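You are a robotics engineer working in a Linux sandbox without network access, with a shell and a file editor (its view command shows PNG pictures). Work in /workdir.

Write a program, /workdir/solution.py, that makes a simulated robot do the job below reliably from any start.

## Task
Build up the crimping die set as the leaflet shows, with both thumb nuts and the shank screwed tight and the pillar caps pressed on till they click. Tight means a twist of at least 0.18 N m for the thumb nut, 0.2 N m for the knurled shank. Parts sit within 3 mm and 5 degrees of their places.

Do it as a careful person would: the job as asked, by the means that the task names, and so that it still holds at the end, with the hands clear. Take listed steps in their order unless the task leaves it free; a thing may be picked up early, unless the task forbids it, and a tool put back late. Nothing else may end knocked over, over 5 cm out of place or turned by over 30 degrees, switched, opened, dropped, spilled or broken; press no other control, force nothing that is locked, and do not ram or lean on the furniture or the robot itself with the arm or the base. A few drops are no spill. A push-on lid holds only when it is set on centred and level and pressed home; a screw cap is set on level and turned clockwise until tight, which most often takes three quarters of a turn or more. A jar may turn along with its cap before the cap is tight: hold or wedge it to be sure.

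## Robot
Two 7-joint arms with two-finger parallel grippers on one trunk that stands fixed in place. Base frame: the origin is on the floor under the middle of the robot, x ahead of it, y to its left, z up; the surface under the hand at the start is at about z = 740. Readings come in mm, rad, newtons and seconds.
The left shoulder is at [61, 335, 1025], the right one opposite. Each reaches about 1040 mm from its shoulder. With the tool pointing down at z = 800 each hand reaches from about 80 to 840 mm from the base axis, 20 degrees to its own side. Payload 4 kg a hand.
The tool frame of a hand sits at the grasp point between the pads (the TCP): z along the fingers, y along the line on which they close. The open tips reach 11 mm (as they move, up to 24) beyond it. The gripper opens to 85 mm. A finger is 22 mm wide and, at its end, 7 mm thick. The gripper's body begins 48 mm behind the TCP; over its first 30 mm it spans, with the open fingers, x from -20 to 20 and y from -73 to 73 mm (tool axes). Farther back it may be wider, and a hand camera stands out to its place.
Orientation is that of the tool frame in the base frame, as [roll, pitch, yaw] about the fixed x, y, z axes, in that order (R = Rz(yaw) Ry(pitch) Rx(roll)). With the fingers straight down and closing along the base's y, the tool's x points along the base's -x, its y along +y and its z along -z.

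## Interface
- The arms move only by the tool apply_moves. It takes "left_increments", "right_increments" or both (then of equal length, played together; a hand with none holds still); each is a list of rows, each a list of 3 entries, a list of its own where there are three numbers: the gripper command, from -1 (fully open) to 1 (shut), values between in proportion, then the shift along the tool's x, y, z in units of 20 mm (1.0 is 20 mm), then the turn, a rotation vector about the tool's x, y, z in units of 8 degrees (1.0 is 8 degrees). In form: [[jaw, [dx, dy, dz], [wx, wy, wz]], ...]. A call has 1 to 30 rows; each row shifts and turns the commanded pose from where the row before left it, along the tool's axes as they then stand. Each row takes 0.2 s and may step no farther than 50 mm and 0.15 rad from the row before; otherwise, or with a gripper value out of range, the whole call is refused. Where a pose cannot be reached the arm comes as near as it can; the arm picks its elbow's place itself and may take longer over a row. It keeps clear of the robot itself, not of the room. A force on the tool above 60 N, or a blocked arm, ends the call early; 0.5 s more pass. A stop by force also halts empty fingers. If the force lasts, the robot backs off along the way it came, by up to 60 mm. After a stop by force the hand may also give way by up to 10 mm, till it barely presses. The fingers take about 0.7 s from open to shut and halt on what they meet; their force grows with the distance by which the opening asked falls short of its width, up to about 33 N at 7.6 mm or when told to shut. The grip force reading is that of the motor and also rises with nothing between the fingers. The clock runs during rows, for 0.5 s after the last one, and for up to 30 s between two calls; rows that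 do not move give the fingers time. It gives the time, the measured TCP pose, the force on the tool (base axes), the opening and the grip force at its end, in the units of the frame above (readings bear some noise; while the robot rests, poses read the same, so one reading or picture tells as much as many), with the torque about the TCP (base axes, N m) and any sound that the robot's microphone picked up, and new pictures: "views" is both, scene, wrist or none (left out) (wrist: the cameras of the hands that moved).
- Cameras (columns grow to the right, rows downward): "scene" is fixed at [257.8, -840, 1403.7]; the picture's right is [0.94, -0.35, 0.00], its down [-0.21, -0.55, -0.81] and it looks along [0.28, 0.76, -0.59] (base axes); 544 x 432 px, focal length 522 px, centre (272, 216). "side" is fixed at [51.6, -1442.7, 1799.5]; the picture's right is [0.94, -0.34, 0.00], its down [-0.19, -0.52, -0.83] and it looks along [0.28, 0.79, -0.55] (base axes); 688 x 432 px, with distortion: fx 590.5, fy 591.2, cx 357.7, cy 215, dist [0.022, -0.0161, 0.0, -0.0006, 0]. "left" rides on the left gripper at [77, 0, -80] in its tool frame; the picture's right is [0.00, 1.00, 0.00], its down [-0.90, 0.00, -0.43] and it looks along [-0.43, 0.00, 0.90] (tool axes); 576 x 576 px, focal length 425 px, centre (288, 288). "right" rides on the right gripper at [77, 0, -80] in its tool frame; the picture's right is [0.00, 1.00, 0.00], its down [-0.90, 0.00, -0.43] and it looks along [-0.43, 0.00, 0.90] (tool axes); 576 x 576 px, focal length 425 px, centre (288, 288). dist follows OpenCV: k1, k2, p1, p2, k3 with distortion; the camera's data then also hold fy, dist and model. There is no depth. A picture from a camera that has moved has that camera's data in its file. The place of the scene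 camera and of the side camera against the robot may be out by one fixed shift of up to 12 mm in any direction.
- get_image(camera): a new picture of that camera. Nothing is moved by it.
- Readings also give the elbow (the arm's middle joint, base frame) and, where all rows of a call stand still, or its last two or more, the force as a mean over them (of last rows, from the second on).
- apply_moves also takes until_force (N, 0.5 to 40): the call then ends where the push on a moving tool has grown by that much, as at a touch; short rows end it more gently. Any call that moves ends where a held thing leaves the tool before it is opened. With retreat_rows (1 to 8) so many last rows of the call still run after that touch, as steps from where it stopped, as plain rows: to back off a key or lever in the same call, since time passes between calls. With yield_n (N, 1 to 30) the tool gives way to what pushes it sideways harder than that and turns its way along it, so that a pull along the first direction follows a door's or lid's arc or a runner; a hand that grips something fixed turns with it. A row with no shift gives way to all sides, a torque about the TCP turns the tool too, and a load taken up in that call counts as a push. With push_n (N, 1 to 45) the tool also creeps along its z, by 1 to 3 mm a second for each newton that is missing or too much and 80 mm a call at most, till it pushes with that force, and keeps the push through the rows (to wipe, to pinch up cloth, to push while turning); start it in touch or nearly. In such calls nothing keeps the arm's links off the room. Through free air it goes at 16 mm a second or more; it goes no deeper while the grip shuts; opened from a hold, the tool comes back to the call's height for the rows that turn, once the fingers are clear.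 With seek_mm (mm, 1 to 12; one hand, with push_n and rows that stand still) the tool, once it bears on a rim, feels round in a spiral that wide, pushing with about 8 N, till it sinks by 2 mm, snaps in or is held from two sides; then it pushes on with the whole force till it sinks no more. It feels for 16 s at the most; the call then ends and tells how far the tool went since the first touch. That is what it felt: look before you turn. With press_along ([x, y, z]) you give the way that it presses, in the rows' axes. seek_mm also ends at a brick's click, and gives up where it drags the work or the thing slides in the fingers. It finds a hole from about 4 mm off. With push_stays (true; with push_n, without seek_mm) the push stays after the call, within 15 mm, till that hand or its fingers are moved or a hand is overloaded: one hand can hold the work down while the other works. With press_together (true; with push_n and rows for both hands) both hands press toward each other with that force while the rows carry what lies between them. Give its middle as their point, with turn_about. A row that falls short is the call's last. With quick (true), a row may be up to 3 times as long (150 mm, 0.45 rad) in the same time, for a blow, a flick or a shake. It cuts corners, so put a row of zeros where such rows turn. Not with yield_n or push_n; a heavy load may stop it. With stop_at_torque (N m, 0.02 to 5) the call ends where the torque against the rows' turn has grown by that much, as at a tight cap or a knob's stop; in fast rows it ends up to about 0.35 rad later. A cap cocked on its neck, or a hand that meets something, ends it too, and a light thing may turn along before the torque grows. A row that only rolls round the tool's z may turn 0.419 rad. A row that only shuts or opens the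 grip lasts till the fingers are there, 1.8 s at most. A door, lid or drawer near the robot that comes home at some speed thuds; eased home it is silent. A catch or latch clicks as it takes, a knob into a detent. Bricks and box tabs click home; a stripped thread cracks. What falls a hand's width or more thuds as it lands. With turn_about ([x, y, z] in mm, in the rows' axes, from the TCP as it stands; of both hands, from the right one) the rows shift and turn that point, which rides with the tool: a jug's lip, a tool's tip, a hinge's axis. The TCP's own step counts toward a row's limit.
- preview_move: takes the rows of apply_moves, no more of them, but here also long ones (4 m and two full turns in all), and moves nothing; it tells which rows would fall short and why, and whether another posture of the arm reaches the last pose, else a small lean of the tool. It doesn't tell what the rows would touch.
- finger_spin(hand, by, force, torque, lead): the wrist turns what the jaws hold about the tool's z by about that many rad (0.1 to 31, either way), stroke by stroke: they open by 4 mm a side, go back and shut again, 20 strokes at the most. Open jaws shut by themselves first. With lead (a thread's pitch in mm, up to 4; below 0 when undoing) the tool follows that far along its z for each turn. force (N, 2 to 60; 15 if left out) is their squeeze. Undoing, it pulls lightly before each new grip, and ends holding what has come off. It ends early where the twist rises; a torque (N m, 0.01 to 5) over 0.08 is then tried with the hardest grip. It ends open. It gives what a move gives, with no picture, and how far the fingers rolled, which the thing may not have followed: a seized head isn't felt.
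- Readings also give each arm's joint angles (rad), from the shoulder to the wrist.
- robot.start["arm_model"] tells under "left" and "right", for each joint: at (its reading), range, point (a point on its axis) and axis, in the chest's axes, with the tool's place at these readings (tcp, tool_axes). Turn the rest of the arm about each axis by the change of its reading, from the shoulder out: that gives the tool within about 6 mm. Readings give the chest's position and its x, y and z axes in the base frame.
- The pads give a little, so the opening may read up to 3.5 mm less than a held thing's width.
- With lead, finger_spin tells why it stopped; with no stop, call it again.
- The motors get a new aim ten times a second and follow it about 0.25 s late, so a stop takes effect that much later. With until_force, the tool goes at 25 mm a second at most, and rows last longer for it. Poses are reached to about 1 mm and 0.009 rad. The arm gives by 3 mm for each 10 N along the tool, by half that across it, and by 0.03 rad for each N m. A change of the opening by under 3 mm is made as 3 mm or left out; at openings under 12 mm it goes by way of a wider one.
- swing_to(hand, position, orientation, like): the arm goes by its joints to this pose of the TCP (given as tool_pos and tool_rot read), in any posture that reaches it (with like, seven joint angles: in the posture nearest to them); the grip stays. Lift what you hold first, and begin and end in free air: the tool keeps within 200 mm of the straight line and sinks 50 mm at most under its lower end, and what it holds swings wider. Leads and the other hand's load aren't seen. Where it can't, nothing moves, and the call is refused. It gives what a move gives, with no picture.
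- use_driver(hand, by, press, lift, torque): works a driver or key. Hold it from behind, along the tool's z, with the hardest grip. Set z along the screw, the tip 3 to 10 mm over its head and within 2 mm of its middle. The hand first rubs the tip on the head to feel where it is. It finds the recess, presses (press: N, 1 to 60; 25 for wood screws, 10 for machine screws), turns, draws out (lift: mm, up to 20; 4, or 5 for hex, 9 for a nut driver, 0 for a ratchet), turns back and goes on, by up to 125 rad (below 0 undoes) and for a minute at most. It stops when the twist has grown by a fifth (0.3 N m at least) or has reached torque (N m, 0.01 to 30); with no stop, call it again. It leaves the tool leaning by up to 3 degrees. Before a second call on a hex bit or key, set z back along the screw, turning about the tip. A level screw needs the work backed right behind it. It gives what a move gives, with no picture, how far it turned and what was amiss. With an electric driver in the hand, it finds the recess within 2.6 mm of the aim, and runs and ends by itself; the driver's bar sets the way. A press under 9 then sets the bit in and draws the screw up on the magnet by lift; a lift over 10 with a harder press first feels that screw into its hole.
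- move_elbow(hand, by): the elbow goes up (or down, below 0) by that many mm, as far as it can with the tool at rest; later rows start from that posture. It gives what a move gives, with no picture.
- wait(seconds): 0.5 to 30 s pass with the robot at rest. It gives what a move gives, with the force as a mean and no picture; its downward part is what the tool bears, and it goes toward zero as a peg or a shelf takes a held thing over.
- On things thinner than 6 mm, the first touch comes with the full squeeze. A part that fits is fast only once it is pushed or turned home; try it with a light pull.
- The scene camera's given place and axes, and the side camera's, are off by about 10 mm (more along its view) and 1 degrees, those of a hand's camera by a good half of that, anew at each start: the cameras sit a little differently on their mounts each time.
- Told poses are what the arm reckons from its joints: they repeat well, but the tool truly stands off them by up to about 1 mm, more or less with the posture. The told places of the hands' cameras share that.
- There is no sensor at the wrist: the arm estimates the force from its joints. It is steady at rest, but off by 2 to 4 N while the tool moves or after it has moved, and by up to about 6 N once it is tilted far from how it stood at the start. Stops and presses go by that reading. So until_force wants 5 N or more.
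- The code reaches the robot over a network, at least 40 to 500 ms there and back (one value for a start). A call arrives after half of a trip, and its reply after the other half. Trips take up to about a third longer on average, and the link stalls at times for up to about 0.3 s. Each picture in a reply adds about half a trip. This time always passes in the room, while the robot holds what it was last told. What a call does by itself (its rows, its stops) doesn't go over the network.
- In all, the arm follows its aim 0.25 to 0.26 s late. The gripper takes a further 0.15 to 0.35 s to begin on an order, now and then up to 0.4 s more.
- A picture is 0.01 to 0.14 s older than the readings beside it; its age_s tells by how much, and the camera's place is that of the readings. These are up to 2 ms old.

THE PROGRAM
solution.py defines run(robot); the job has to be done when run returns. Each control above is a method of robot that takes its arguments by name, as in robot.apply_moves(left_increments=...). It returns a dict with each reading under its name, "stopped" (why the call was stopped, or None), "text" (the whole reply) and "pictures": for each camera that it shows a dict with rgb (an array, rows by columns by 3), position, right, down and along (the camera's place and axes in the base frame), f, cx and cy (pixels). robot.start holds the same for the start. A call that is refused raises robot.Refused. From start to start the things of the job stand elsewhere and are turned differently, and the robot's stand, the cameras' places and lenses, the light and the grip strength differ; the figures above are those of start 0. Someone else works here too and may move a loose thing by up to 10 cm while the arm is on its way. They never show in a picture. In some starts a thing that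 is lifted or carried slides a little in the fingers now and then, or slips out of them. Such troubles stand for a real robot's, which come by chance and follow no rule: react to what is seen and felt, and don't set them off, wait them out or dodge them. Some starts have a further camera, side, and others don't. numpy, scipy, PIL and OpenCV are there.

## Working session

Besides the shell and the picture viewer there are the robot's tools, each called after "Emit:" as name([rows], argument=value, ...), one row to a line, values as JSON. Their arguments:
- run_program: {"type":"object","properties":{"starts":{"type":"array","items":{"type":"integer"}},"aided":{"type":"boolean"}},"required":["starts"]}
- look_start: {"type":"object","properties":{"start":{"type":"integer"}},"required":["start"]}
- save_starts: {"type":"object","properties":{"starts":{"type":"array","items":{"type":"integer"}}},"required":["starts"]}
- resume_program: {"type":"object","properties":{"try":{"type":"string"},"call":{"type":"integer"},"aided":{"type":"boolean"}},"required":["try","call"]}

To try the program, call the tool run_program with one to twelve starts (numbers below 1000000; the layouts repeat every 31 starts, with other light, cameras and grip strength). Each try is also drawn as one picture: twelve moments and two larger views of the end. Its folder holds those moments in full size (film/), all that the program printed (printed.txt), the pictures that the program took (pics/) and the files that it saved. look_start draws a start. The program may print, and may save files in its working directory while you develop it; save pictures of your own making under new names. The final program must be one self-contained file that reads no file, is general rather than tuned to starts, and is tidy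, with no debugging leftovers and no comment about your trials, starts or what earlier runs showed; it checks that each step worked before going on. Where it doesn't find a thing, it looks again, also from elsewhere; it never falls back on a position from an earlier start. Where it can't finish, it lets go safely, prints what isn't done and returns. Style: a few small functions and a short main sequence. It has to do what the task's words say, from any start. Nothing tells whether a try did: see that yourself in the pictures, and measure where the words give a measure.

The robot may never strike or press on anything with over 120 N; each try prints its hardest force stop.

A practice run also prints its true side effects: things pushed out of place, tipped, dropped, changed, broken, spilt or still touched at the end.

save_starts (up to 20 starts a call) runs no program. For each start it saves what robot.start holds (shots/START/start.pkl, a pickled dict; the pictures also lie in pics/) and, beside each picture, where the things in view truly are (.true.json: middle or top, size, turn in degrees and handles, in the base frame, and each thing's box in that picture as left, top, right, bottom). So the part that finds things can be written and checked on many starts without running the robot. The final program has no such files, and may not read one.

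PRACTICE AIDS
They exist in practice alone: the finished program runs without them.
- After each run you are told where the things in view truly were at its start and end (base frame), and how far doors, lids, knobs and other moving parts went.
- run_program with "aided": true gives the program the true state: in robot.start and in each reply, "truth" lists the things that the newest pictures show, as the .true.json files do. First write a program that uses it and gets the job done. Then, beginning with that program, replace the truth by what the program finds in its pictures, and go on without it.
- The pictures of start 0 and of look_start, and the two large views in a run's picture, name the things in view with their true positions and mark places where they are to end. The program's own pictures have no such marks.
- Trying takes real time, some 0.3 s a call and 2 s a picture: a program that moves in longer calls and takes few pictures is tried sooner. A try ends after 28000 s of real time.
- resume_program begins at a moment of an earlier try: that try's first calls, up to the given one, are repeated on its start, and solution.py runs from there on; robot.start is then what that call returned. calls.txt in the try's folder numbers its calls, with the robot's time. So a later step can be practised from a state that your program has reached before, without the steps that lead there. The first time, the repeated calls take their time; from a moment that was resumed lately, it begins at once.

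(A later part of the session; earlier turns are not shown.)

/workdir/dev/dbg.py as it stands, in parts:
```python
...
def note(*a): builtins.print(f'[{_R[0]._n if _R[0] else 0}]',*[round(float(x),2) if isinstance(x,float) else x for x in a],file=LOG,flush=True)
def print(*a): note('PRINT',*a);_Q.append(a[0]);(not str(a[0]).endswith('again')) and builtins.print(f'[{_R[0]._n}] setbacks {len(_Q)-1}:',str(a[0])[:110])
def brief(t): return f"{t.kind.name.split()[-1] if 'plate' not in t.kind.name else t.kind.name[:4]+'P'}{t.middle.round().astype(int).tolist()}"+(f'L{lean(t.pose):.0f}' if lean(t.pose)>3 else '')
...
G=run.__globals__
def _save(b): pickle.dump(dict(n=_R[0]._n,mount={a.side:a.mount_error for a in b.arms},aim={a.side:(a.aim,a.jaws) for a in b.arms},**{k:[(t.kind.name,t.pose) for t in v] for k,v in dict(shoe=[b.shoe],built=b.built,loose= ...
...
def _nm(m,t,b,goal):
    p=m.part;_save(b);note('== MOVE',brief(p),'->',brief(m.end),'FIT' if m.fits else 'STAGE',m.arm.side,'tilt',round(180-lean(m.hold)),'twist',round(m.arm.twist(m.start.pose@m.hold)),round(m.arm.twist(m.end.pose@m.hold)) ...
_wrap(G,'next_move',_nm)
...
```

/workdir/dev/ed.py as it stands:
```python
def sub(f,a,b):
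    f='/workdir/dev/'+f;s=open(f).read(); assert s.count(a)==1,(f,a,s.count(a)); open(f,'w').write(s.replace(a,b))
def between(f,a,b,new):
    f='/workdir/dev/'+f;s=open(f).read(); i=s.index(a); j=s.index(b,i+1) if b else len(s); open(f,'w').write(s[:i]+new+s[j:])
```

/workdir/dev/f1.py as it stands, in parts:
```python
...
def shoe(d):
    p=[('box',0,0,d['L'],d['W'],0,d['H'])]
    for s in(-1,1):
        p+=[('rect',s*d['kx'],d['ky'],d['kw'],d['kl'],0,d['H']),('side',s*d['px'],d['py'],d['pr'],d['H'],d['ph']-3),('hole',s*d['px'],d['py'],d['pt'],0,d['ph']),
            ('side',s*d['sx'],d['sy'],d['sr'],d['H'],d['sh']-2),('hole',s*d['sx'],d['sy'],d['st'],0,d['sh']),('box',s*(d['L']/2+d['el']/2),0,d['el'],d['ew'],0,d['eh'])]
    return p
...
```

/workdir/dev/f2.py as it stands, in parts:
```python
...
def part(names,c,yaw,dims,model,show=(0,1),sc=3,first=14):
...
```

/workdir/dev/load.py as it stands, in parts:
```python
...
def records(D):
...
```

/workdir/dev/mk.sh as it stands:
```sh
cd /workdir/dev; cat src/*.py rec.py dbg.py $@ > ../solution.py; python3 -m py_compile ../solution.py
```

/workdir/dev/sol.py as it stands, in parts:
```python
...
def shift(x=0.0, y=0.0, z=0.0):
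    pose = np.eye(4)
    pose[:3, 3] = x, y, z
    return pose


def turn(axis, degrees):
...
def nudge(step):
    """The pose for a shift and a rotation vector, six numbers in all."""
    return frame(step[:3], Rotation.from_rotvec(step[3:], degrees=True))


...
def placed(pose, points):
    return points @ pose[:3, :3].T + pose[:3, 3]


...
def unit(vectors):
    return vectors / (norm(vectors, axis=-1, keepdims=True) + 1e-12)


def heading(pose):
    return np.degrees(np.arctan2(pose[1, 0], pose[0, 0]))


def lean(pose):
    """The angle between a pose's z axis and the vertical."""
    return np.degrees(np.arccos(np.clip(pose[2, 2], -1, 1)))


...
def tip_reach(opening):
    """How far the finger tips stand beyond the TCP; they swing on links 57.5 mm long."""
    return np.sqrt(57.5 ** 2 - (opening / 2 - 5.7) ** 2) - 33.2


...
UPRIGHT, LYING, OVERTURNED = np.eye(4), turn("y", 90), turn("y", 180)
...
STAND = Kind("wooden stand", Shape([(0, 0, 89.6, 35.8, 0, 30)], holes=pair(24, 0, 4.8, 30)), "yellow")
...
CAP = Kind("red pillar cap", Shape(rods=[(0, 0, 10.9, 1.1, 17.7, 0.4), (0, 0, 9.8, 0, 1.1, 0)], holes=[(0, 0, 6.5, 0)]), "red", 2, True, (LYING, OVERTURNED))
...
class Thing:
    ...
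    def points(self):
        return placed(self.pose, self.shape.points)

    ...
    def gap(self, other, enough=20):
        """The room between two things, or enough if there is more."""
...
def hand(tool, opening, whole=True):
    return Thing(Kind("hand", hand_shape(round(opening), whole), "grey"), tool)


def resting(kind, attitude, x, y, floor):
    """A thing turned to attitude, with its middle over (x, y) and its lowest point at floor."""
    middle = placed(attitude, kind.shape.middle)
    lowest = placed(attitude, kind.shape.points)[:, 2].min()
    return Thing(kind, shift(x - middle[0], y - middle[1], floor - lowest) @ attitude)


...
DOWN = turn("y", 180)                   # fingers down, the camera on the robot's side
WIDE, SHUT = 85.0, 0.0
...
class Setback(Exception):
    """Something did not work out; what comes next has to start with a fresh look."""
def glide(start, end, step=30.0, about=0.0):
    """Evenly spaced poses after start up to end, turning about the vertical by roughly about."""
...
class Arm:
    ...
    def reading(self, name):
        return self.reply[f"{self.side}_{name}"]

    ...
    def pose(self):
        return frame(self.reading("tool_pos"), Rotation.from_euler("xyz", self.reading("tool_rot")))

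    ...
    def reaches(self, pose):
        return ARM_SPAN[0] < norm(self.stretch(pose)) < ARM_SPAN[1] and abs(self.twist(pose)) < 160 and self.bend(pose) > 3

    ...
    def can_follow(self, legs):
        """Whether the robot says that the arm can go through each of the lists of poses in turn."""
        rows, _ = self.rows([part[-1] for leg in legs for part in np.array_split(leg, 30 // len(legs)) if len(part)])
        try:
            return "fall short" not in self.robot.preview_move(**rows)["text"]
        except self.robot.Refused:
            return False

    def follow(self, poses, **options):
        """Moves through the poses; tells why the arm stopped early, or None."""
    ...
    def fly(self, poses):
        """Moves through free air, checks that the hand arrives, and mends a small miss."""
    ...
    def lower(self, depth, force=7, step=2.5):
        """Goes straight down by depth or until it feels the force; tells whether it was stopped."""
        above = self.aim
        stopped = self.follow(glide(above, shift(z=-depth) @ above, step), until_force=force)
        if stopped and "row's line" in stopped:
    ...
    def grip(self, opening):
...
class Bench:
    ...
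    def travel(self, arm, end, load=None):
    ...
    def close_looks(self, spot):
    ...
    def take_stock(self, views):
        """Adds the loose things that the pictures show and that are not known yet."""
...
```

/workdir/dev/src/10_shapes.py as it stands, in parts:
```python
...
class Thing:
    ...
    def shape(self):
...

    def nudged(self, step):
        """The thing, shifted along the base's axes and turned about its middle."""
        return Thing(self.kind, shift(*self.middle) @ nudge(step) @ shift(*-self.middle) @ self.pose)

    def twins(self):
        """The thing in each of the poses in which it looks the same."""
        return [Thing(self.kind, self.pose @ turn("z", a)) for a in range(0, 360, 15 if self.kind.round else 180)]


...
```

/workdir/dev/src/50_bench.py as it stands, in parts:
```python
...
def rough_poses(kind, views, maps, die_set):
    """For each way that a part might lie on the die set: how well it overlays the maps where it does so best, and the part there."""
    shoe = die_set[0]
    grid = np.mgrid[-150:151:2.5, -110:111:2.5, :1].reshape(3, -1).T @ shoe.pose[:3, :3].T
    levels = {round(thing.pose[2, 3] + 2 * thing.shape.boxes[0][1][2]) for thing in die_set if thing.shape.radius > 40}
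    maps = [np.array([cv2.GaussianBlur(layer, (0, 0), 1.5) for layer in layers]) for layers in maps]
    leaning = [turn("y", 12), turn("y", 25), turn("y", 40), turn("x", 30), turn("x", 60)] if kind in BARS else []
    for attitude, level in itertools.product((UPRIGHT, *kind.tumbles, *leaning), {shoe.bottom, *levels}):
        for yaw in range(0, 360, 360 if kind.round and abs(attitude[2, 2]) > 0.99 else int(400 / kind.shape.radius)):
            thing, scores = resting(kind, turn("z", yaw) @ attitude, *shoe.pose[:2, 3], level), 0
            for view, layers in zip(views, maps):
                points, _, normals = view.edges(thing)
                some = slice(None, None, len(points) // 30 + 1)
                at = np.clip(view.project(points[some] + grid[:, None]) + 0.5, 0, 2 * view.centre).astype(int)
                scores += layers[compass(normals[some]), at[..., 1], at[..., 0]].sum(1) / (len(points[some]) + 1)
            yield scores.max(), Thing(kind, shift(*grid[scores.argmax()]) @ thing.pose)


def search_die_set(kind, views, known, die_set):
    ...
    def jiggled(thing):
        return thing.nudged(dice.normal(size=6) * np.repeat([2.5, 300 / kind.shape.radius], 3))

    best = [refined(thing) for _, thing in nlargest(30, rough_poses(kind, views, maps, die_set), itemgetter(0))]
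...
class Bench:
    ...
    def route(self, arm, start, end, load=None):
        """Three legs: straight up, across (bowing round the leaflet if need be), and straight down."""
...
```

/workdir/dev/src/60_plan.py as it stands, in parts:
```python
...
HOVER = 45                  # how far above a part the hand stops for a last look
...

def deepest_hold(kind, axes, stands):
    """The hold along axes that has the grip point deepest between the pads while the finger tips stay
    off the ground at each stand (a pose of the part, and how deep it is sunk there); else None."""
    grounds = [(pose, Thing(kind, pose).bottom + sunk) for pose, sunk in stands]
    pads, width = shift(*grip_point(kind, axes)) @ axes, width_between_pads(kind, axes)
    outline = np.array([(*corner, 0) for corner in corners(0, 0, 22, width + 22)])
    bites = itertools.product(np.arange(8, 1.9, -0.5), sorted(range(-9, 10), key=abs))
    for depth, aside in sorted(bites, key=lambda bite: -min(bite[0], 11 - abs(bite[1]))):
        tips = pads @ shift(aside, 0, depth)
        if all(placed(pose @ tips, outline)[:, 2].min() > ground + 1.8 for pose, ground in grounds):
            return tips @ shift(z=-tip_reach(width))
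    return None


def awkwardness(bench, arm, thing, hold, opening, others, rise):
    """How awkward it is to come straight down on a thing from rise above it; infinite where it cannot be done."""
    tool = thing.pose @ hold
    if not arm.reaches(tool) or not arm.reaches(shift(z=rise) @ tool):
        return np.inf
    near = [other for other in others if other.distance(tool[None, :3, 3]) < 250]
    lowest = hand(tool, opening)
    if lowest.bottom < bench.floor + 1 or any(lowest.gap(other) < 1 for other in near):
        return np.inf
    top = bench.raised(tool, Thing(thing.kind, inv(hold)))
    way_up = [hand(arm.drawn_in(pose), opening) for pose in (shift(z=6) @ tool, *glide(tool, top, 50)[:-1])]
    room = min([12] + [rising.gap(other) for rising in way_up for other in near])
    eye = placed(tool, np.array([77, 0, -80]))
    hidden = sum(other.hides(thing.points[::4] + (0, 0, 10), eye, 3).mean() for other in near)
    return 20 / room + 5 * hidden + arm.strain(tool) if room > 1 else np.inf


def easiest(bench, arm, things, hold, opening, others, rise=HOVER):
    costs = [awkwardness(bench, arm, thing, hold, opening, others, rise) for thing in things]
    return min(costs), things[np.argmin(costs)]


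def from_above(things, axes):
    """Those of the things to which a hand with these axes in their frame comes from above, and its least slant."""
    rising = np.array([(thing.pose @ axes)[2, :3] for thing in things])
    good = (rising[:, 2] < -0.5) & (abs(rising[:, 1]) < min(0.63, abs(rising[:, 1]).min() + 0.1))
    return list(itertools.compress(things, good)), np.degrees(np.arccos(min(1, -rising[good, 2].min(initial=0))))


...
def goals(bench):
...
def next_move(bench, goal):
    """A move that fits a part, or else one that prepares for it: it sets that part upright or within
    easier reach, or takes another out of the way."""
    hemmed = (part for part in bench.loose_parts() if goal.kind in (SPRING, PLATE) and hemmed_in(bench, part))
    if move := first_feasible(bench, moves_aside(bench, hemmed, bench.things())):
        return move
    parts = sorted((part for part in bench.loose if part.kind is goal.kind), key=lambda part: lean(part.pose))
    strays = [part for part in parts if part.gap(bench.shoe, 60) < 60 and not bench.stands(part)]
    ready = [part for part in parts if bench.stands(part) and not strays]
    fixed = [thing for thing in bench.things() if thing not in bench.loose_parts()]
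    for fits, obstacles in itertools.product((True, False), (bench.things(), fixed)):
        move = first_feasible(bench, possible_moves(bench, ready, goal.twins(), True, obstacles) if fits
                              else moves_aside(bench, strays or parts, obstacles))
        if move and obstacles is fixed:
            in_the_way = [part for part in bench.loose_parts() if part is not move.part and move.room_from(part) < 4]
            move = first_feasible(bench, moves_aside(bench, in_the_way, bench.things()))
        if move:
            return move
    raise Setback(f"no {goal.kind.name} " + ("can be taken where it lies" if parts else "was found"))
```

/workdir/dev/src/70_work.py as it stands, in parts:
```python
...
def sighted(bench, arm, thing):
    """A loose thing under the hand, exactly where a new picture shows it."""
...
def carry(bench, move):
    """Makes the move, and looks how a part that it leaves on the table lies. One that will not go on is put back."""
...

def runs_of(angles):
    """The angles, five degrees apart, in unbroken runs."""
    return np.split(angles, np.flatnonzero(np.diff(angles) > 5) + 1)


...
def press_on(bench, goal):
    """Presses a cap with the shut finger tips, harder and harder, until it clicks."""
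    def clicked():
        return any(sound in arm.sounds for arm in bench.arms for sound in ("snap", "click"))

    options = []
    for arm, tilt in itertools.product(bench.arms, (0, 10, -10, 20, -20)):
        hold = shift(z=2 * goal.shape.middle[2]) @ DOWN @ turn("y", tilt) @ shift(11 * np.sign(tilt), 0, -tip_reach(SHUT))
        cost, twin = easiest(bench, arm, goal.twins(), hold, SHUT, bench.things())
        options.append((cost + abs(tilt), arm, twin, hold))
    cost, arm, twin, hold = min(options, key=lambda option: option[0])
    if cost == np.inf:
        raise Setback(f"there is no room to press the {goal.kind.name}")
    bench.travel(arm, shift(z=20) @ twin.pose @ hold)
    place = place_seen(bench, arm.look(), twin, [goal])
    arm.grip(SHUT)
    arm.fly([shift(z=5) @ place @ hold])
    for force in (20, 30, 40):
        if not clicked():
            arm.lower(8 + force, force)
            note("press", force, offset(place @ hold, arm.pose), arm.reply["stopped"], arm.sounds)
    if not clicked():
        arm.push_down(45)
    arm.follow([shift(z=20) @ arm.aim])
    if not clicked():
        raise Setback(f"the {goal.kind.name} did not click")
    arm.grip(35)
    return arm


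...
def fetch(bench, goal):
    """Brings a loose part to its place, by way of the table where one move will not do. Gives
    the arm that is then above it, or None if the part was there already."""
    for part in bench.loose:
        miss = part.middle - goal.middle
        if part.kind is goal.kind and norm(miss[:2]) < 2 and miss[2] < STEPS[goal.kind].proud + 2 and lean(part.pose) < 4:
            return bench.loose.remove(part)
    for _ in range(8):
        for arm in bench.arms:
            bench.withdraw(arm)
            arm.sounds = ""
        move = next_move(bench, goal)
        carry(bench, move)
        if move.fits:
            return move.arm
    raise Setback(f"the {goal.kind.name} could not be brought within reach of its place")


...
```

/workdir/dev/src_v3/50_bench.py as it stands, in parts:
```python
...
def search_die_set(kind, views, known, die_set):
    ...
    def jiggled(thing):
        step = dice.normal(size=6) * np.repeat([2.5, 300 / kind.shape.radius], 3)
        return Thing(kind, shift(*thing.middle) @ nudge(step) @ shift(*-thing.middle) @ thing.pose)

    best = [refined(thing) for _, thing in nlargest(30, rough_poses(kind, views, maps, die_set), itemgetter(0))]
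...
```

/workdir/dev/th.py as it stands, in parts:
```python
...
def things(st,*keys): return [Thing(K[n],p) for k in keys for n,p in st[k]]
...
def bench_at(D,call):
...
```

```bash
cd /workdir/dev; export OMP_NUM_THREADS=1; python3 - <<'E'
from ed import *
sub('src/60_plan.py','''    easier reach, or takes another out of the way."""''','''    easier reach, or takes another out of the way. None if the fingers cannot get at any such part."""''')
sub('src/60_plan.py','''    raise Setback(f"no {goal.kind.name} " + ("can be taken where it lies" if parts else "was found"))
''','''    return None


def ways_out(part, others):
    """The level shifts that take a part into the open without meeting the others, the roomiest first."""
    ways = []
    for length, yaw in itertools.product((40, 70), range(0, 360, 15)):
        way = length * turn("z", yaw)[:3, 0]
        gaps = np.array([[Thing(part.kind, shift(*share * way) @ part.pose).gap(other, 35) for other in others]
                         for share in np.linspace(0, 1, 8)])
        if (gaps > np.minimum(gaps[0], 3) - 1).all():
            ways.append((gaps.sum() - length, way))
    return [way for _, way in nlargest(8, ways, itemgetter(0))]


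def plan_drag(bench, part):
    """The arm, the pose in which its shut finger tips rest on the part, and the way to drag it."""
    others = [thing for thing in bench.things(but=part) if part.gap(thing, 250) < 250]
    top = part.points[part.points[:, 2] > part.points[:, 2].max() - 1].mean(0)
    for way in ways_out(part, others):
        options = []
        for arm, yaw, tilt, ahead in itertools.product(bench.arms, range(0, 360, 30), (0, 20, -20), (0, 5)):
            tool = shift(*top + ahead * unit(way)) @ turn("z", heading(bench.shoe.pose) + yaw) @ on_tips(tilt)
            cost = sum(awkwardness(bench, arm, Thing(part.kind, shift(*share * way) @ part.pose),
                                   inv(part.pose) @ shift(z=-2) @ tool, SHUT, others, HOVER) for share in (0, 0.5, 1))
            options.append((cost + abs(tilt) + 2 * ahead, arm, tool))
        cost, arm, tool = min(options, key=itemgetter(0))
        if cost < np.inf:
            return arm, tool, way
    raise Setback(f"the {part.kind.name} cannot be taken where it lies")
''')
sub('src/60_plan.py','''def deepest_hold(''','''def on_tips(tilt):
    """The shut hand, tilted, with the lowest part of its finger tips at the origin."""
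    return DOWN @ turn("y", tilt) @ shift(11 * np.sign(tilt), 0, -tip_reach(SHUT))


def deepest_hold(''')
sub('src/70_work.py''','''@ DOWN @ turn("y", tilt) @ shift(11 * np.sign(tilt), 0, -tip_reach(SHUT))''','@ on_tips(tilt)')
sub('src/70_work.py','''def runs_of(''','''def drag_clear(bench, part):
    """Drags a part that cannot be gripped into the open, with the finger tips pressed on its top."""
    arm, tool, way = plan_drag(bench, part)
    note("DRAG", part.middle, way, arm.side, 180 - lean(tool))
    bench.loose.remove(part)
    bench.travel(arm, shift(z=HOVER) @ tool)
    tool = shift(*sighted(bench, arm, part).middle - part.middle) @ tool
    arm.grip(SHUT)
    arm.fly([shift(z=5) @ tool])
    if arm.lower(14, force=6, step=1.5):
        arm.follow(glide(arm.aim, shift(*way) @ arm.aim, 3), push_n=7, press_along=(-arm.aim[2, :3]).tolist())
        note("dragged", arm.reply["stopped"], arm.reading("force"), (arm.pose - tool)[:3, 3])
    bench.take_stock(bench.close_looks(part.middle + way))


def runs_of(''')
sub('src/70_work.py','''        move = next_move(bench, goal)
        carry(bench, move)
        if move.fits:
            return move.arm
''','''        parts = [part for part in bench.loose if part.kind is goal.kind]
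        if not parts:
            raise Setback(f"no {goal.kind.name} was found")
        if move := next_move(bench, goal):
            carry(bench, move)
            if move.fits:
                return move.arm
        else:
            drag_clear(bench, parts[0])
''')
sub('dbg.py','''    p=m.part;''','''    if not m: return _save(b)
    p=m.part;''')
E
cat > mc.py <<'E'
from th import *
# random fallen parts close to the shoe: can they be taken or dragged?
def job(seed):
    rng=np.random.default_rng(seed);D=rng.choice(sorted(glob.glob('../runs/030_*')));b=bench_at(D,10**6);G=goals(b)
    i=rng.integers(len(G));b.built=G[:i];kind=G[i].kind;b.loose=[t for t in b.loose if t.kind is STAND]
    on=seed%3==0
    for _ in range(5000):
        att=[UPRIGHT,*kind.tumbles][rng.integers(1+len(kind.tumbles))]
        p=resting(kind,turn('z',rng.uniform(0,360))@att,*placed(b.shoe.pose,np.r_[rng.uniform(-170,170),rng.uniform(-120,120),0])[:2],b.floor+19.9*on)
        if on and np.any(abs(placed(inv(b.shoe.pose),p.middle)[:2])>(92,47)): continue
        if -0.1<p.gap(b.shoe)<8 and all(p.gap(t)>0 for t in b.things(but=b.shoe)): break
    else: return
    b.loose.append(p);T=time.process_time();m=next_move(b,G[i]);r='take'
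    if not m:
        T=time.process_time()
        try: a,tool,way=plan_drag(b,p);r='drag'
        except Setback: r='FAIL'
        print(seed,r,brief(p),placed(inv(b.shoe.pose),p.middle).round(),round(time.process_time()-T),'s',way@b.shoe.pose[:3,:3] if r=='drag' else '',flush=True)
    return r
if __name__=='__main__':
    from multiprocessing import Pool
    import collections
    print(collections.Counter(Pool(2).map(job,range(150),1)))
E
time timeout 570 python3 mc.py
```

```text
11 drag anvil[686, 70, 755]L90 [-19.  69.  15.] 1 s [-0.02 70.    0.  ]
29 drag anvil[680, -204, 751]L180 [52. 64. 11.] 1 s [-0.04 70.    0.  ]
37 FAIL punch[648, 48, 763] [ 2. 31. 23.] 3 s 
28 FAIL shank[613, 57, 756]L180 [-57.  -4.  16.] 0 s 
42 FAIL backP[615, 121, 775]L90 [-71.  -2.  35.] 2 s 
49 drag spring[737, -43, 752]L90 [42. 70. 12.] 0 s [-35.02  60.61   0.  ]
59 drag punch[541, 92, 746]L84 [-42. -75.   6.] 2 s [ -0.07 -70.     0.  ]
64 FAIL cap[685, -73, 751]L90 [23. 69. 11.] 5 s 
69 FAIL punch[661, -80, 766]L84 [80. -6. 26.] 6 s 
66 FAIL cap[609, -193, 769] [42. -7. 29.] 0 s 
79 drag cap[584, 158, 751]L90 [-107.  -33.   11.] 2 s [-60.61 -35.02   0.  ]
85 drag anvil[684, -48, 751]L180 [-1. 67. 11.] 0 s [ 0.12 70.    0.  ]
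88 FAIL guide[655, -114, 750]L90 [64. 39. 10.] 0 s 
76 FAIL shank[600, -119, 756]L180 [ 68. -16.  16.] 0 s 
94 drag nut[606, 71, 752]L90 [-71. -61.  13.] 1 s [  0.03 -70.     0.  ]
93 FAIL cap[661, -67, 771]L90 [-84.  45.  31.] 7 s 
97 FAIL punch[610, 98, 763] [-47.  -7.  23.] 5 s 
101 FAIL cap[683, 65, 749]L180 [-14.  66.   9.] 4 s 
116 drag guide[553, -129, 750]L90 [ 28. -64.  10.] 1 s [  0.04 -70.     0.  ]
104 FAIL shank[596, -129, 756]L180 [ 80. -21.  16.] 0 s 
119 FAIL cap[682, 20, 749] [30. 65.  9.] 3 s 
117 FAIL cap[620, 98, 769] [-47.   3.  29.] 1 s 
121 drag punch[590, 70, 763] [-19. -27.  23.] 2 s [ 18.11 -67.62   0.  ]
123 FAIL punch[652, -23, 766]L84 [ 22. -15.  26.] 2 s 
120 FAIL shank[613, 106, 776] [-55.  -4.  36.] 2 s 
131 drag punch[643, 176, 746]L84 [-126.   26.    6.] 1 s [-49.46  49.54   0.  ]
142 drag anvil[735, -12, 751]L180 [11. 69. 11.] 0 s [-18.14  67.61   0.  ]
147 FAIL cap[699, 2, 771]L90 [-3. 32. 31.] 2 s 
144 drag shank[602, -26, 776] [ 77. -15.  36.] 2 s [ 60.62 -35.01   0.  ]
Counter({'take': 121, 'FAIL': 17, 'drag': 12})
real	8m32.660s
user	16m9.928s
sys	0m0.212s
```

```bash
cd /workdir/dev; export OMP_NUM_THREADS=1; python3 - <<'E'
from ed import *
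sub('src/60_plan.py','(40, 70), range','(20, 40, 70), range')
sub('src/60_plan.py','nlargest(8, ways','nlargest(30, ways')
E
python3 - <<'E'
from mc import *
from multiprocessing import Pool
Pool(2).map(job,[64,101,119,93,147,66,117,120],1)
E
python3 rs.py 1 032_start42:250
```

```text
64 FAIL cap[685, -73, 751]L90 [23. 69. 11.] 15 s 
101 FAIL cap[683, 65, 749]L180 [-14.  66.   9.] 13 s 
119 FAIL cap[682, 20, 749] [30. 65.  9.] 14 s 
147 FAIL cap[699, 2, 771]L90 [-3. 32. 31.] 3 s 
93 FAIL cap[661, -67, 771]L90 [-84.  45.  31.] 24 s 
66 FAIL cap[609, -193, 769] [42. -7. 29.] 1 s 
117 FAIL cap[620, 98, 769] [-47.   3.  29.] 2 s 
120 FAIL shank[613, 106, 776] [-55.  -4.  36.] 3 s 
../runs/032_start42 224 swing_to 412.1 1
```

```bash
cd /workdir/dev; export OMP_NUM_THREADS=1; python3 - <<'E'
from th import *
b=bench_at('../runs/030_start31',10**6);G=goals(b);b.built=G[:13];b.loose=[]
p=resting(CAP,UPRIGHT,*placed(b.shoe.pose,np.r_[30,65,0])[:2],b.floor)
top=p.middle+(0,0,9)
for yaw in range(0,360,30):
    row=[]
    for tilt in (0,20,-20,35,-35):
        tool=shift(*top)@turn('z',heading(b.shoe.pose)+yaw)@on_tips(tilt)
        g,o=min((hand(tool,0).gap(o),o.kind.name[-5:]) for o in b.things())
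        row.append(f"{g:5.0f} {o} {''.join(a.side[0] if a.reaches(tool) else '-' for a in b.arms)}")
    print(round(heading(b.shoe.pose)+yaw),' | '.join(row))
E
```

```text
-90   -10 plate r- |   -11 plate r- |   -16 plate rl |   -16  shoe r- |   -19 plate -l
-60    -9 plate r- |    -9 plate r- |   -16 r cap rl |    -9 plate r- |   -19 shank rl
-30    -8 shank r- |    -2 plate -- |   -13 plate r- |     5 plate -- |   -19 shank r-
0     3 shank -- |     3  shoe -- |   -11 shank rl |     7  shoe -- |   -20 shank -l
30    -9 plate -- |    -4 plate -- |   -20 plate -- |     5 plate -- |   -19 plate -l
60   -19 plate r- |   -13 plate -- |   -12 plate r- |   -14 plate -- |   -19 plate r-
90   -10 plate r- |   -16 plate rl |   -11 plate r- |   -19 plate -l |   -16  shoe r-
120    -9 shank r- |   -13 plate rl |    -9 plate r- |   -19 shank rl |    -9 plate r-
150   -11 shank r- |   -13 plate rl |    -2 plate -- |   -19 shank rl |     0 aflet --
180    -5 shank r- |   -11 shank rl |     3  shoe -- |   -20 shank -l |    -1 aflet --
210    -9 plate r- |   -20 plate r- |    -4 plate -- |   -19 plate -l |     0 aflet --
240   -19 plate r- |   -12 plate r- |   -13 plate -- |   -19 plate r- |   -14 plate --
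```

Emit:
resume_program(try="032_start42", call=224)

```text
start 42: the program ran to its end; ended at 800 s after 210 calls; force stops 1, the hardest at 60 N; side effects: none; picture: runs/033_start42/film.png
truly, at the start (base frame, mm): brass strip guide middle [532.0, 197.0, 745.0], turned 12.0 degrees; punch plate middle [694.0, -500.0, 763.0], turned -35.0 degrees; backing plate middle [371.0, -144.0, 745.0], turned -130.0 degrees; grooved anvil middle [689.0, 246.0, 751.0], turned -70.0 degrees; blue die spring middle [652.0, 119.0, 762.0], turned 152.0 degrees; curling punch middle [612.0, -353.0, 763.0], turned -16.0 degrees; grooved anvil middle [716.0, -44.0, 751.0], turned -79.0 degrees; blue die spring middle [621.0, 177.0, 762.0], turned -85.0 degrees; curling punch middle [597.0, -216.0, 763.0], turned -47.0 degrees; thumb nut middle [693.0, 61.0, 747.0], turned -77.0 degrees; red pillar cap middle [668.0, -212.0, 749.0], turned -164.0 degrees; thumb nut middle [545.0, 145.0, 747.0], turned 100.0 degrees; red pillar cap middle [662.0, -273.0, 749.0], turned 31.0 degrees; knurled shank middle [589.0, 302.0, 756.0], turned -163.0 degrees; crimping die set leaflet middle [861.0, 0.0, 873.0], turned -88.0 degrees
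truly, at the end (base frame, mm): brass strip guide middle [532.0, 197.0, 745.0], turned 12.0 degrees; punch plate middle [694.0, -500.0, 763.0], turned -35.0 degrees; backing plate middle [371.0, -144.0, 745.0], turned -130.0 degrees; grooved anvil middle [635.0, -28.0, 763.0], turned -90.0 degrees; blue die spring middle [652.0, 119.0, 762.0], turned 152.0 degrees; curling punch middle [612.0, -353.0, 763.0], turned -16.0 degrees; grooved anvil middle [635.0, -72.0, 763.0], turned -91.0 degrees; blue die spring middle [621.0, 177.0, 762.0], turned -85.0 degrees; curling punch middle [597.0, -216.0, 763.0], turned -47.0 degrees; thumb nut middle [693.0, 61.0, 747.0], turned -77.0 degrees; red pillar cap middle [668.0, -212.0, 749.0], turned -164.0 degrees; thumb nut middle [545.0, 145.0, 747.0], turned 100.0 degrees; red pillar cap middle [662.0, -273.0, 749.0], turned 31.0 degrees; knurled shank middle [589.0, 302.0, 756.0], turned -163.0 degrees
[208] setbacks 1: ok
[]
```

```bash
cd /workdir/dev; export OMP_NUM_THREADS=1; cut -c1-150 ../runs/033_start42/log.txt | head -24; python3 - <<'E'
from th import *
R=records('/workdir/runs/033_start42')
for i,(n,k,r) in enumerate(R[:16]):
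    if 'right_tool_pos' in r:
        s='left' if 'left_increments' in k else 'right'
        print(i,[a[:5]+str(len(b)) for a,b in k.items() if 'incr' in a],np.round(r[s+'_tool_pos'],1),r[s+'_force'],r[s+'_width'],r['stopped'])
E
```

```text
[0] DRAG [685.56 -38.25 751.37] [ 38.64 -10.35   0.  ] left 20.0
[3] sighted [-0.27 -0.13  0.93] 0.73 w 85.0 0.0
[5] miss 1.38 0.23
[6] miss 1.52 0.19
[8] dragged stopped in row 4 (left hand): the force on the tool passed its limit at 60 N (the readings are from after the stop); the commanded pose is
[20] miss 1.29 0.14
[23] close looks [724.2  -48.6  751.37] 4
[25] DRAG [686.67 -38.58 751.37] [ 38.64 -10.35   0.  ] left 20.0
[28] sighted [-0.15  0.43  0.31] 0.64 w 0.0 0.1
[32] dragged None [-0.5, -1.7, -1.2] [ 38.26  -9.93 -12.68]
[35] miss 1.42 0.12
[47] close looks [725.3  -48.94 751.37] 4
[50] == MOVE anvil[711, -30, 750]L90 -> anvil[420, 40, 750]L90 STAGE right tilt 90 twist -18 14 spare 14 cost 10 cpu 1
[54] sighted [-0.    0.06 -0.  ] 0.83 w 43.0 0.1
[59] sighted [ 0.   -0.07 -0.  ] 0.92 w 30.1 20.8
[62] hold [-0.13  0.21  0.07  0.    1.23 -0.03] 0.77 0.82  30.1
[72] miss 1.59 0.33
[81] close looks [420.    40.   749.92] 4
[84] == MOVE anvil[420, 41, 750]L90 -> anvil[380, 160, 751] STAGE left tilt 45 twist -110 -1 spare 14 cost 17 cpu 0
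[88] sighted [0.   0.11 0.  ] 0.85 w 43.8 0.0
[93] sighted [ 0.   -0.13  0.  ] 0.74 w 30.1 20.8
[97] hold [ 0.18 -0.04 -0.14  0.01 -0.31  0.  ] 0.88 0.95  30.1
[115] close looks [380.   160.   751.37] 4
[118] == MOVE anvil[381, 160, 751] -> anvil[635, -72, 763] FIT right tilt 0 twist -87 66 spare 14 cost 8 cpu 0
0 [] [ 419.8 -400.2 1060.1] [0.7, -0.6, -2.7] 85.0 None
1 ['left_24'] [687.4 -39.7 833.8] [0.0, -2.4, 0.4] 85.0 None
2 ['left_1'] [687.4 -39.7 833.9] [0.1, -2.3, 0.4] 85.0 None
4 ['left_1'] [687.5 -39.6 834.1] [0.0, -2.3, 0.5] 0.0 None
5 ['left_2'] [686.8 -38.3 793. ] [-0.9, -2.3, 0.3] 0.0 None
6 ['left_2'] [688.6 -39.3 795. ] [-1.3, -2.3, 0.1] 0.0 None
7 ['left_10'] [688.  -39.3 788.9] [-1.0, -2.3, 1.8] 0.0 stopped in row 7 (left hand): the force on the tool changed by as much as was asked; the commanded pose now lies on the row's line, as far along as the tool got
8 ['left_14'] [697.  -42.1 789.4] [-0.5, -1.3, 1.0] 0.0 stopped in row 4 (left hand): the force on the tool passed its limit at 60 N (the readings are from after the stop); the commanded pose is now the measured one
9 ['left_25'] [ 419.6  400.1 1059.4] [-0.6, -2.1, -1.0] 0.0 None
10 [] [ 419.7 -400.1 1060.2] [0.1, -1.2, -1.9] 85.0 None
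11 ['right19'] [686.9 -34.5 915. ] [2.4, -1.1, -2.6] 85.0 None
12 ['right1'] [686.9 -34.7 915. ] [2.4, -1.2, -2.8] 85.0 None
14 ['right11'] [688.6 -24.1 915.5] [1.1, -0.1, -3.5] 85.0 None
15 ['right1'] [688.5 -24.1 915.4] [1.1, 0.0, -3.6] 85.0 None
```

```bash
cd /workdir/dev; export OMP_NUM_THREADS=1; python3 - <<'E'
from ed import *
sub('src/70_work.py','''    if arm.lower(14, force=6, step=1.5):
        arm.follow(glide(arm.aim, shift(*way) @ arm.aim, 3), push_n=7, press_along=(-arm.aim[2, :3]).tolist())
''','''    if arm.lower(14, force=9, step=1):
        arm.follow(glide(arm.aim, shift(*way) @ arm.aim, 2.5), until_force=20)
''')
E
for f in $(grep -l 'Stopped.*can be taken\|Stopped.*within reach' ../runs/0{19,2*}_*/log.txt); do echo $f $(grep 'PRINT' $f | tail -5 | cut -c1-60 | tr '\n' '|'); done
```

```text
../runs/019_start13/log.txt [414] PRINT no brass strip guide can be taken where it lies;|[466] PRINT no brass strip guide can be taken where it lies;|[531] PRINT no brass strip guide can be taken where it lies;|[583] PRINT no brass strip guide can be taken where it lies;|[635] PRINT Stopped: no brass strip guide can be taken where|
../runs/019_start16/log.txt [999] PRINT no blue die spring can be taken where it lies; l|[1065] PRINT no blue die spring can be taken where it lies; |[1131] PRINT no blue die spring can be taken where it lies; |[1197] PRINT no blue die spring can be taken where it lies; |[1263] PRINT Stopped: no blue die spring can be taken where |
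../runs/019_start19/log.txt [1015] PRINT no blue die spring can be taken where it lies; |[1081] PRINT no blue die spring can be taken where it lies; |[1161] PRINT no blue die spring can be taken where it lies; |[1227] PRINT no blue die spring can be taken where it lies; |[1293] PRINT Stopped: no blue die spring can be taken where |
../runs/019_start7/log.txt [382] PRINT no brass strip guide can be taken where it lies;|[434] PRINT no brass strip guide can be taken where it lies;|[486] PRINT no brass strip guide can be taken where it lies;|[538] PRINT no brass strip guide can be taken where it lies;|[590] PRINT Stopped: no brass strip guide can be taken where|
../runs/019_start9/log.txt [1186] PRINT no backing plate can be taken where it lies; lo|[1252] PRINT no backing plate can be taken where it lies; lo|[1318] PRINT no backing plate can be taken where it lies; lo|[1372] PRINT no backing plate can be taken where it lies; lo|[1438] PRINT Stopped: no backing plate can be taken where it|
../runs/020_start54/log.txt [151] PRINT a part slipped out of the left hand; looking aga|[209] PRINT no brass strip guide can be taken where it lies;|[263] PRINT no brass strip guide can be taken where it lies;|[317] PRINT no brass strip guide can be taken where it lies;|[371] PRINT Stopped: no brass strip guide can be taken where|
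```

```bash
cd /workdir/dev; export OMP_NUM_THREADS=1; python3 - <<'E'
from th import *
for D,c in (('019_start13',414),('019_start19',1015),('019_start9',1186),('019_start7',382)):
    b=bench_at('../runs/'+D,c);g=goals(b)[len(b.built)];p=[t for t in b.loose if t.kind is g.kind][0]
    m=next_move(b,g);r='take'
    if not m:
        try: a,tool,way=plan_drag(b,p);r=('drag',way)
        except Setback: r='FAIL'
    print(D,brief(p),placed(inv(b.shoe.pose),p.middle).round(),r)
E
python3 rs.py 1 032_start42:250 019_start19:1015 019_start9:1186
```

```text
019_start13 guide[629, 77, 769]L89 [-77. -38.  29.] take
019_start19 spring[897, 127, 763] [-228.  279.   22.] take
019_start9 backP[550, -30, 755]L100 [-20. -66.  15.] ('drag', array([-70.,   0.,   0.]))
019_start7 guide[600, 143, 750]L90 [-142.  -17.   10.] take
../runs/032_start42 224 swing_to 412.1 1
../runs/019_start19 1015 swing_to 2183.4 5
../runs/019_start9 1186 swing_to 2763.5 10
```

Emit:
resume_program(try="032_start42", call=224)

```text
start 42: the program ran to its end; ended at 657 s after 118 calls; force stops 0; side effects: none; picture: runs/034_start42/film.png
truly, at the start (base frame, mm): brass strip guide middle [532.0, 197.0, 745.0], turned 12.0 degrees; punch plate middle [694.0, -500.0, 763.0], turned -35.0 degrees; backing plate middle [371.0, -144.0, 745.0], turned -130.0 degrees; grooved anvil middle [689.0, 246.0, 751.0], turned -70.0 degrees; blue die spring middle [652.0, 119.0, 762.0], turned 152.0 degrees; curling punch middle [612.0, -353.0, 763.0], turned -16.0 degrees; grooved anvil middle [716.0, -44.0, 751.0], turned -79.0 degrees; blue die spring middle [621.0, 177.0, 762.0], turned -85.0 degrees; curling punch middle [597.0, -216.0, 763.0], turned -47.0 degrees; thumb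 nut middle [693.0, 61.0, 747.0], turned -77.0 degrees; red pillar cap middle [668.0, -212.0, 749.0], turned -164.0 degrees; thumb nut middle [545.0, 145.0, 747.0], turned 100.0 degrees; red pillar cap middle [662.0, -273.0, 749.0], turned 31.0 degrees; knurled shank middle [589.0, 302.0, 756.0], turned -163.0 degrees; crimping die set leaflet middle [861.0, 0.0, 873.0], turned -88.0 degrees
truly, at the end (base frame, mm): brass strip guide middle [532.0, 197.0, 745.0], turned 12.0 degrees; punch plate middle [694.0, -500.0, 763.0], turned -35.0 degrees; backing plate middle [371.0, -144.0, 745.0], turned -130.0 degrees; grooved anvil middle [635.0, -28.0, 763.0], turned -90.0 degrees; curling punch middle [612.0, -353.0, 763.0], turned -16.0 degrees; grooved anvil middle [636.0, -71.0, 763.0], turned -90.0 degrees; blue die spring middle [621.0, 177.0, 762.0], turned -85.0 degrees; curling punch middle [597.0, -216.0, 763.0], turned -47.0 degrees; thumb nut middle [693.0, 61.0, 747.0], turned -77.0 degrees; red pillar cap middle [668.0, -212.0, 749.0], turned -164.0 degrees; thumb nut middle [545.0, 145.0, 747.0], turned 100.0 degrees; red pillar cap middle [662.0, -273.0, 749.0], turned 31.0 degrees; knurled shank middle [589.0, 302.0, 756.0], turned -163.0 degrees
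[116] setbacks 0: ok
[]
```

Emit:
resume_program(try="019_start9", call=1186)

```text
start 9: the program ran to its end; ended at 5569 s after 917 calls; force stops 0; side effects: none; picture: runs/035_start9/film.png
truly, at the start (base frame, mm): brass strip guide middle [674.0, 200.0, 745.0], turned -71.0 degrees; punch plate middle [603.0, -321.0, 763.0], turned 49.0 degrees; backing plate middle [710.0, -128.0, 745.0], turned 81.0 degrees; grooved anvil middle [412.0, 100.0, 751.0], turned 103.0 degrees; blue die spring middle [748.0, 14.0, 762.0], turned 15.0 degrees; curling punch middle [733.0, -33.0, 763.0], turned -124.0 degrees; grooved anvil middle [680.0, 83.0, 751.0], turned -155.0 degrees; blue die spring middle [514.0, 53.0, 762.0], turned 80.0 degrees; curling punch middle [464.0, -36.0, 763.0], turned 111.0 degrees; thumb nut middle [552.0, 285.0, 747.0], turned 74.0 degrees; red pillar cap middle [669.0, -442.0, 749.0], turned 114.0 degrees; thumb nut middle [385.0, 255.0, 747.0], turned -165.0 degrees; red pillar cap middle [428.0, -346.0, 749.0], turned -165.0 degrees; knurled shank middle [503.0, 197.0, 756.0], turned 176.0 degrees; crimping die set leaflet middle [917.0, -104.0, 873.0], turned -86.0 degrees
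truly, at the end (base frame, mm): brass strip guide middle [585.0, -50.0, 765.0], turned -90.0 degrees; punch plate middle [636.0, -50.0, 828.0], turned 90.0 degrees; backing plate middle [552.0, -30.0, 755.0], turned -88.0 degrees; grooved anvil middle [636.0, -28.0, 763.0], turned 90.0 degrees; blue die spring middle [636.0, -120.0, 782.0], turned -8.0 degrees; curling punch middle [636.0, -72.0, 806.0], turned 116.0 degrees; grooved anvil middle [636.0, -72.0, 763.0], turned -90.0 degrees; blue die spring middle [636.0, 20.0, 782.0], turned 117.0 degrees; curling punch middle [635.0, -28.0, 806.0], turned -147.0 degrees; thumb nut middle [585.0, -90.0, 777.0], turned -12.0 degrees; red pillar cap middle [669.0, -442.0, 749.0], turned 114.0 degrees; thumb nut middle [585.0, -10.0, 777.0], turned 145.0 degrees; red pillar cap middle [428.0, -346.0, 749.0], turned -165.0 degrees; knurled shank middle [503.0, 197.0, 756.0], turned 176.0 degrees
[915] setbacks 3: Stopped
```

```bash
cd /workdir/runs; for d in 034* 035*; do echo $d; grep -h 'DRAG\|dragged\|MOVE\|PRINT' $d/log.txt | cut -c1-220 | head -12; done
```

```text
034_start42
[0] DRAG [685.56 -38.25 751.37] [ 38.64 -10.35   0.  ] left 20.0
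[7] dragged None [-1.6, -1.3, 0.5] [ 38.77 -10.09  -0.48]
[23] DRAG [687.33 -38.35 751.37] [ 34.64 -20.     0.  ] right 0.0
[30] dragged None [-0.6, -0.1, -2.8] [ 34.54 -20.46   0.03]
[46] DRAG [687.22 -38.44 751.37] [ 34.64 -20.     0.  ] right 0.0
[53] dragged None [1.3, 0.2, -1.7] [ 34.37 -20.3   -0.26]
[69] DRAG [687.32 -38.47 751.37] [ 34.64 -20.     0.  ] right 0.0
[92] == MOVE anvil[712, -115, 751] -> anvil[635, -72, 763] FIT right tilt 0 twist 16 66 spare 14 cost 8 cpu 0
[116] PRINT ok []
035_start9
[0] DRAG [550.31 -29.98 754.86] [-70.   0.   0.] left 0.0
[7] dragged None [-1.2, -2.0, 0.3] [-70.2    0.01  -0.14]
[24] DRAG [553.14 -29.43 754.83] [-70.   0.   0.] left 0.0
[31] dragged None [-1.5, -0.8, 0.5] [-70.25  -0.8    0.88]
[48] DRAG [553.29 -29.55 754.83] [-70.   0.   0.] left 0.0
[55] dragged None [-1.4, -2.8, -1.1] [-69.53  -0.18   0.98]
[72] DRAG [553.14 -29.46 754.83] [-70.   0.   0.] left 0.0
[79] dragged None [-1.2, -1.7, 0.2] [-70.57   0.09   0.68]
[95] DRAG [553.21 -29.47 754.83] [-70.   0.   0.] left 0.0
[102] dragged None [-0.8, -2.3, 0.9] [-70.18  -0.2    0.38]
[118] DRAG [553.11 -29.6  754.83] [-70.   0.   0.] left 0.0
[125] dragged None [-0.5, -1.2, 0.6] [-70.74  -0.52   1.18]
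```

```bash
cd /workdir/dev; export OMP_NUM_THREADS=1; python3 - <<'E'
from ed import *
between('src/60_plan.py','def ways_out(',None,'''def ways_out(bench, part):
    """The directions, along its own sides or the shoe's, and the distances in which a part can slide; the roomiest first."""
    x, y, _ = min(part.pose[:3, :3].T, key=lambda axis: abs(axis[2]))
    sides, ways = (np.degrees(np.arctan2(y, x)), heading(bench.shoe.pose)), []
    for side, quarter, length in itertools.product(sides, range(0, 360, 90), (30, 70, 130)):
        track = np.linspace(0, length * turn("z", side + quarter)[:3, 0], 12)
        gaps = np.array([[part.shifted(step).gap(other, 35) for other in bench.things(but=part)] for step in track])
        if (gaps > np.minimum(gaps[0], 3) - 1).all():
            ways.append((gaps[-1].sum() - length / 10, side + quarter, track))
    return [way[1:] for way in sorted(ways, key=itemgetter(0), reverse=True)]


def spots_behind(part, direction):
    """Where the finger tips might stand to push a part in a direction, the best first."""
    axes = shift(*part.middle) @ turn("z", direction)
    x, y, z = placed(inv(axes), part.points).T
    return [placed(axes, np.array([x[abs(y - aside) < 16].min() - 17, aside, height]))
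            for aside in np.array([0, -0.7, 0.7]) * y.max() for height in (z.min() + 4, z.max() - 5)]


def plan_push(bench, part):
    """The arm, and the poses through which its shut fingers push a part into the open."""
    for direction, track in ways_out(bench, part):
        for spot in spots_behind(part, direction):
            for tilt, arm, quarter in itertools.product((0, 20, -20, 35, -35), bench.arms, range(0, 360, 90)):
                tool = shift(*spot) @ turn("z", direction + quarter) @ on_tips(tilt)
                hold, poses = inv(part.pose) @ tool, [shift(*step) @ tool for step in track]
                stations = [(part, bench.things())] + [(part.shifted(step), bench.things(but=part)) for step in track]
                if (all(awkwardness(bench, arm, thing, hold, SHUT, others, HOVER) < np.inf for thing, others in stations)
                        and arm.can_follow(bench.route(arm, arm.aim, tool) + [poses])):
                    return arm, poses
    raise Setback(f"the {part.kind.name} cannot be taken where it lies")


''')
between('src/70_work.py','def drag_clear(','def runs_of(','''def push_clear(bench, part):
    """Gently pushes a part that cannot be gripped into the open, and looks where it has got to."""
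    arm, poses = plan_push(bench, part)
    note("PUSH", part.middle, (poses[-1] - poses[0])[:3, 3], arm.side, 180 - lean(poses[0]))
    arm.grip(SHUT)
    bench.travel(arm, shift(z=HOVER) @ poses[0])
    if arm.lower(HOVER, force=9, step=5):
        raise Setback(f"the fingers met something on their way to the {part.kind.name}")
    arm.follow(glide(poses[0], poses[-1], 2.5), until_force=12)
    note("pushed", arm.reply["stopped"], arm.reading("force"), (arm.pose - poses[0])[:3, 3])
    way = (arm.aim - poses[0])[:3, 3]
    arm.follow([shift(*-3 * unit(way)) @ arm.aim])
    bench.loose.remove(part)
    bench.take_stock(bench.close_looks(part.middle + way))


''')
sub('src/70_work.py','drag_clear(bench, parts[0])','push_clear(bench, parts[0])')
between('src/10_shapes.py','    def nudged(','    def twins','''    def shifted(self, way):
        return Thing(self.kind, shift(*way) @ self.pose)

''')
sub('src/50_bench.py','''        return thing.nudged(dice.normal(size=6) * np.repeat([2.5, 300 / kind.shape.radius], 3))
''','''        step = dice.normal(size=6) * np.repeat([2.5, 300 / kind.shape.radius], 3)
        return Thing(kind, shift(*thing.middle) @ nudge(step) @ shift(*-thing.middle) @ thing.pose)
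''')
sub('src/50_bench.py','Thing(kind, shift(*grid[scores.argmax()]) @ thing.pose)','thing.shifted(grid[scores.argmax()])')
sub('mc.py',"a,tool,way=plan_drag(b,p);r='drag'","a,P=plan_push(b,p);r='drag';way=(P[-1]-P[0])[:3,3]")
E
python3 - <<'E'
from mc import *
for D,c in (('032_start42',250),('019_start9',1186)):
    b=bench_at('../runs/'+D,c);g=goals(b)[len(b.built)];p=[t for t in b.loose if t.kind is g.kind][0]
    try: a,P=plan_push(b,p);r=(a.side,(P[-1]-P[0])[:3,3],P[0][:3,3],lean(P[0]))
    except Setback: r='FAIL'
    print(D,brief(p),placed(inv(b.shoe.pose),p.middle).round(),r)
from multiprocessing import Pool
Pool(2).map(job,[11,29,42,49,59,69,79,85,94,116,121,123,131,142,144,64,93],1)
E
```

```text
032_start42 anvil[686, -38, 751] [-12.  69.  11.] ('right', array([ -0.06, -70.  ,   0.  ]), array([685.59,  -3.54, 768.13]), 180.0)
019_start9 backP[550, -30, 755]L100 [-20. -66.  15.] ('right', array([ -5.05, 129.9 ,   0.  ]), array([552.91, -96.84, 767.4 ]), 180.0)
29 drag anvil[680, -204, 751]L180 [52. 64. 11.] 0 s [66.97 20.38  0.  ]
11 drag anvil[686, 70, 755]L90 [-19.  69.  15.] 0 s [43.36 54.95  0.  ]
42 drag backP[615, 121, 775]L90 [-71.  -2.  35.] 3 s [29.83 -3.22  0.  ]
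59 drag punch[541, 92, 746]L84 [-42. -75.   6.] 0 s [-51.99 -46.88   0.  ]
69 FAIL punch[661, -80, 766]L84 [80. -6. 26.] 2 s 
85 drag anvil[684, -48, 751]L180 [-1. 67. 11.] 1 s [63.13 30.24  0.  ]
79 drag cap[584, 158, 751]L90 [-107.  -33.   11.] 1 s [  0. -70.   0.]
94 drag nut[606, 71, 752]L90 [-71. -61.  13.] 1 s [-70.   0.   0.]
116 drag guide[553, -129, 750]L90 [ 28. -64.  10.] 1 s [129.43 -12.17   0.  ]
121 FAIL punch[590, 70, 763] [-19. -27.  23.] 0 s 
123 FAIL punch[652, -23, 766]L84 [ 22. -15.  26.] 2 s 
142 drag anvil[735, -12, 751]L180 [11. 69. 11.] 0 s [60.44 35.31  0.  ]
131 drag punch[643, 176, 746]L84 [-126.   26.    6.] 0 s [ 0. 70.  0.]
64 FAIL cap[685, -73, 751]L90 [23. 69. 11.] 3 s 
93 FAIL cap[661, -67, 771]L90 [-84.  45.  31.] 4 s 
144 drag shank[602, -26, 776] [ 77. -15.  36.] 1 s [130.  -0.   0.]multiprocessing.pool.RemoteTraceback: 
"""
Traceback (most recent call last):
  File "/workdir/dev/mc.py", line 16, in job
    try: a,P=plan_push(b,p);r='drag';way=(P[-1]-P[0])[:3,3]
             ~~~~~~~~~^^^^^
  File "/workdir/dev/sol.py", line 1224, in plan_push
    for spot in spots_behind(part, direction):
                ~~~~~~~~~~~~^^^^^^^^^^^^^^^^^
  File "/workdir/dev/sol.py", line 1217, in spots_behind
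    return [placed(axes, np.array([x[abs(y - aside) < 16].min() - 17, aside, height]))
                                   ~~~~~~~~~~~~~~~~~~~~~~~~~~^^
ValueError: zero-size array to reduction operation minimum which has no identity
"""

The above exception was the direct cause of the following exception:

Traceback (most recent call last):
  File "<stdin>", line 8, in <module>
ValueError: zero-size array to reduction operation minimum which has no identity
```

```bash
cd /workdir/dev; export OMP_NUM_THREADS=1; python3 - <<'E'
from ed import *
sub('src/60_plan.py','< 16].min() - 17','< 16].min(initial=0) - 17')
E
python3 rs.py 1 032_start42:250 019_start9:1186
```

```text
../runs/032_start42 224 swing_to 412.1 1
../runs/019_start9 1186 swing_to 2763.5 10
```

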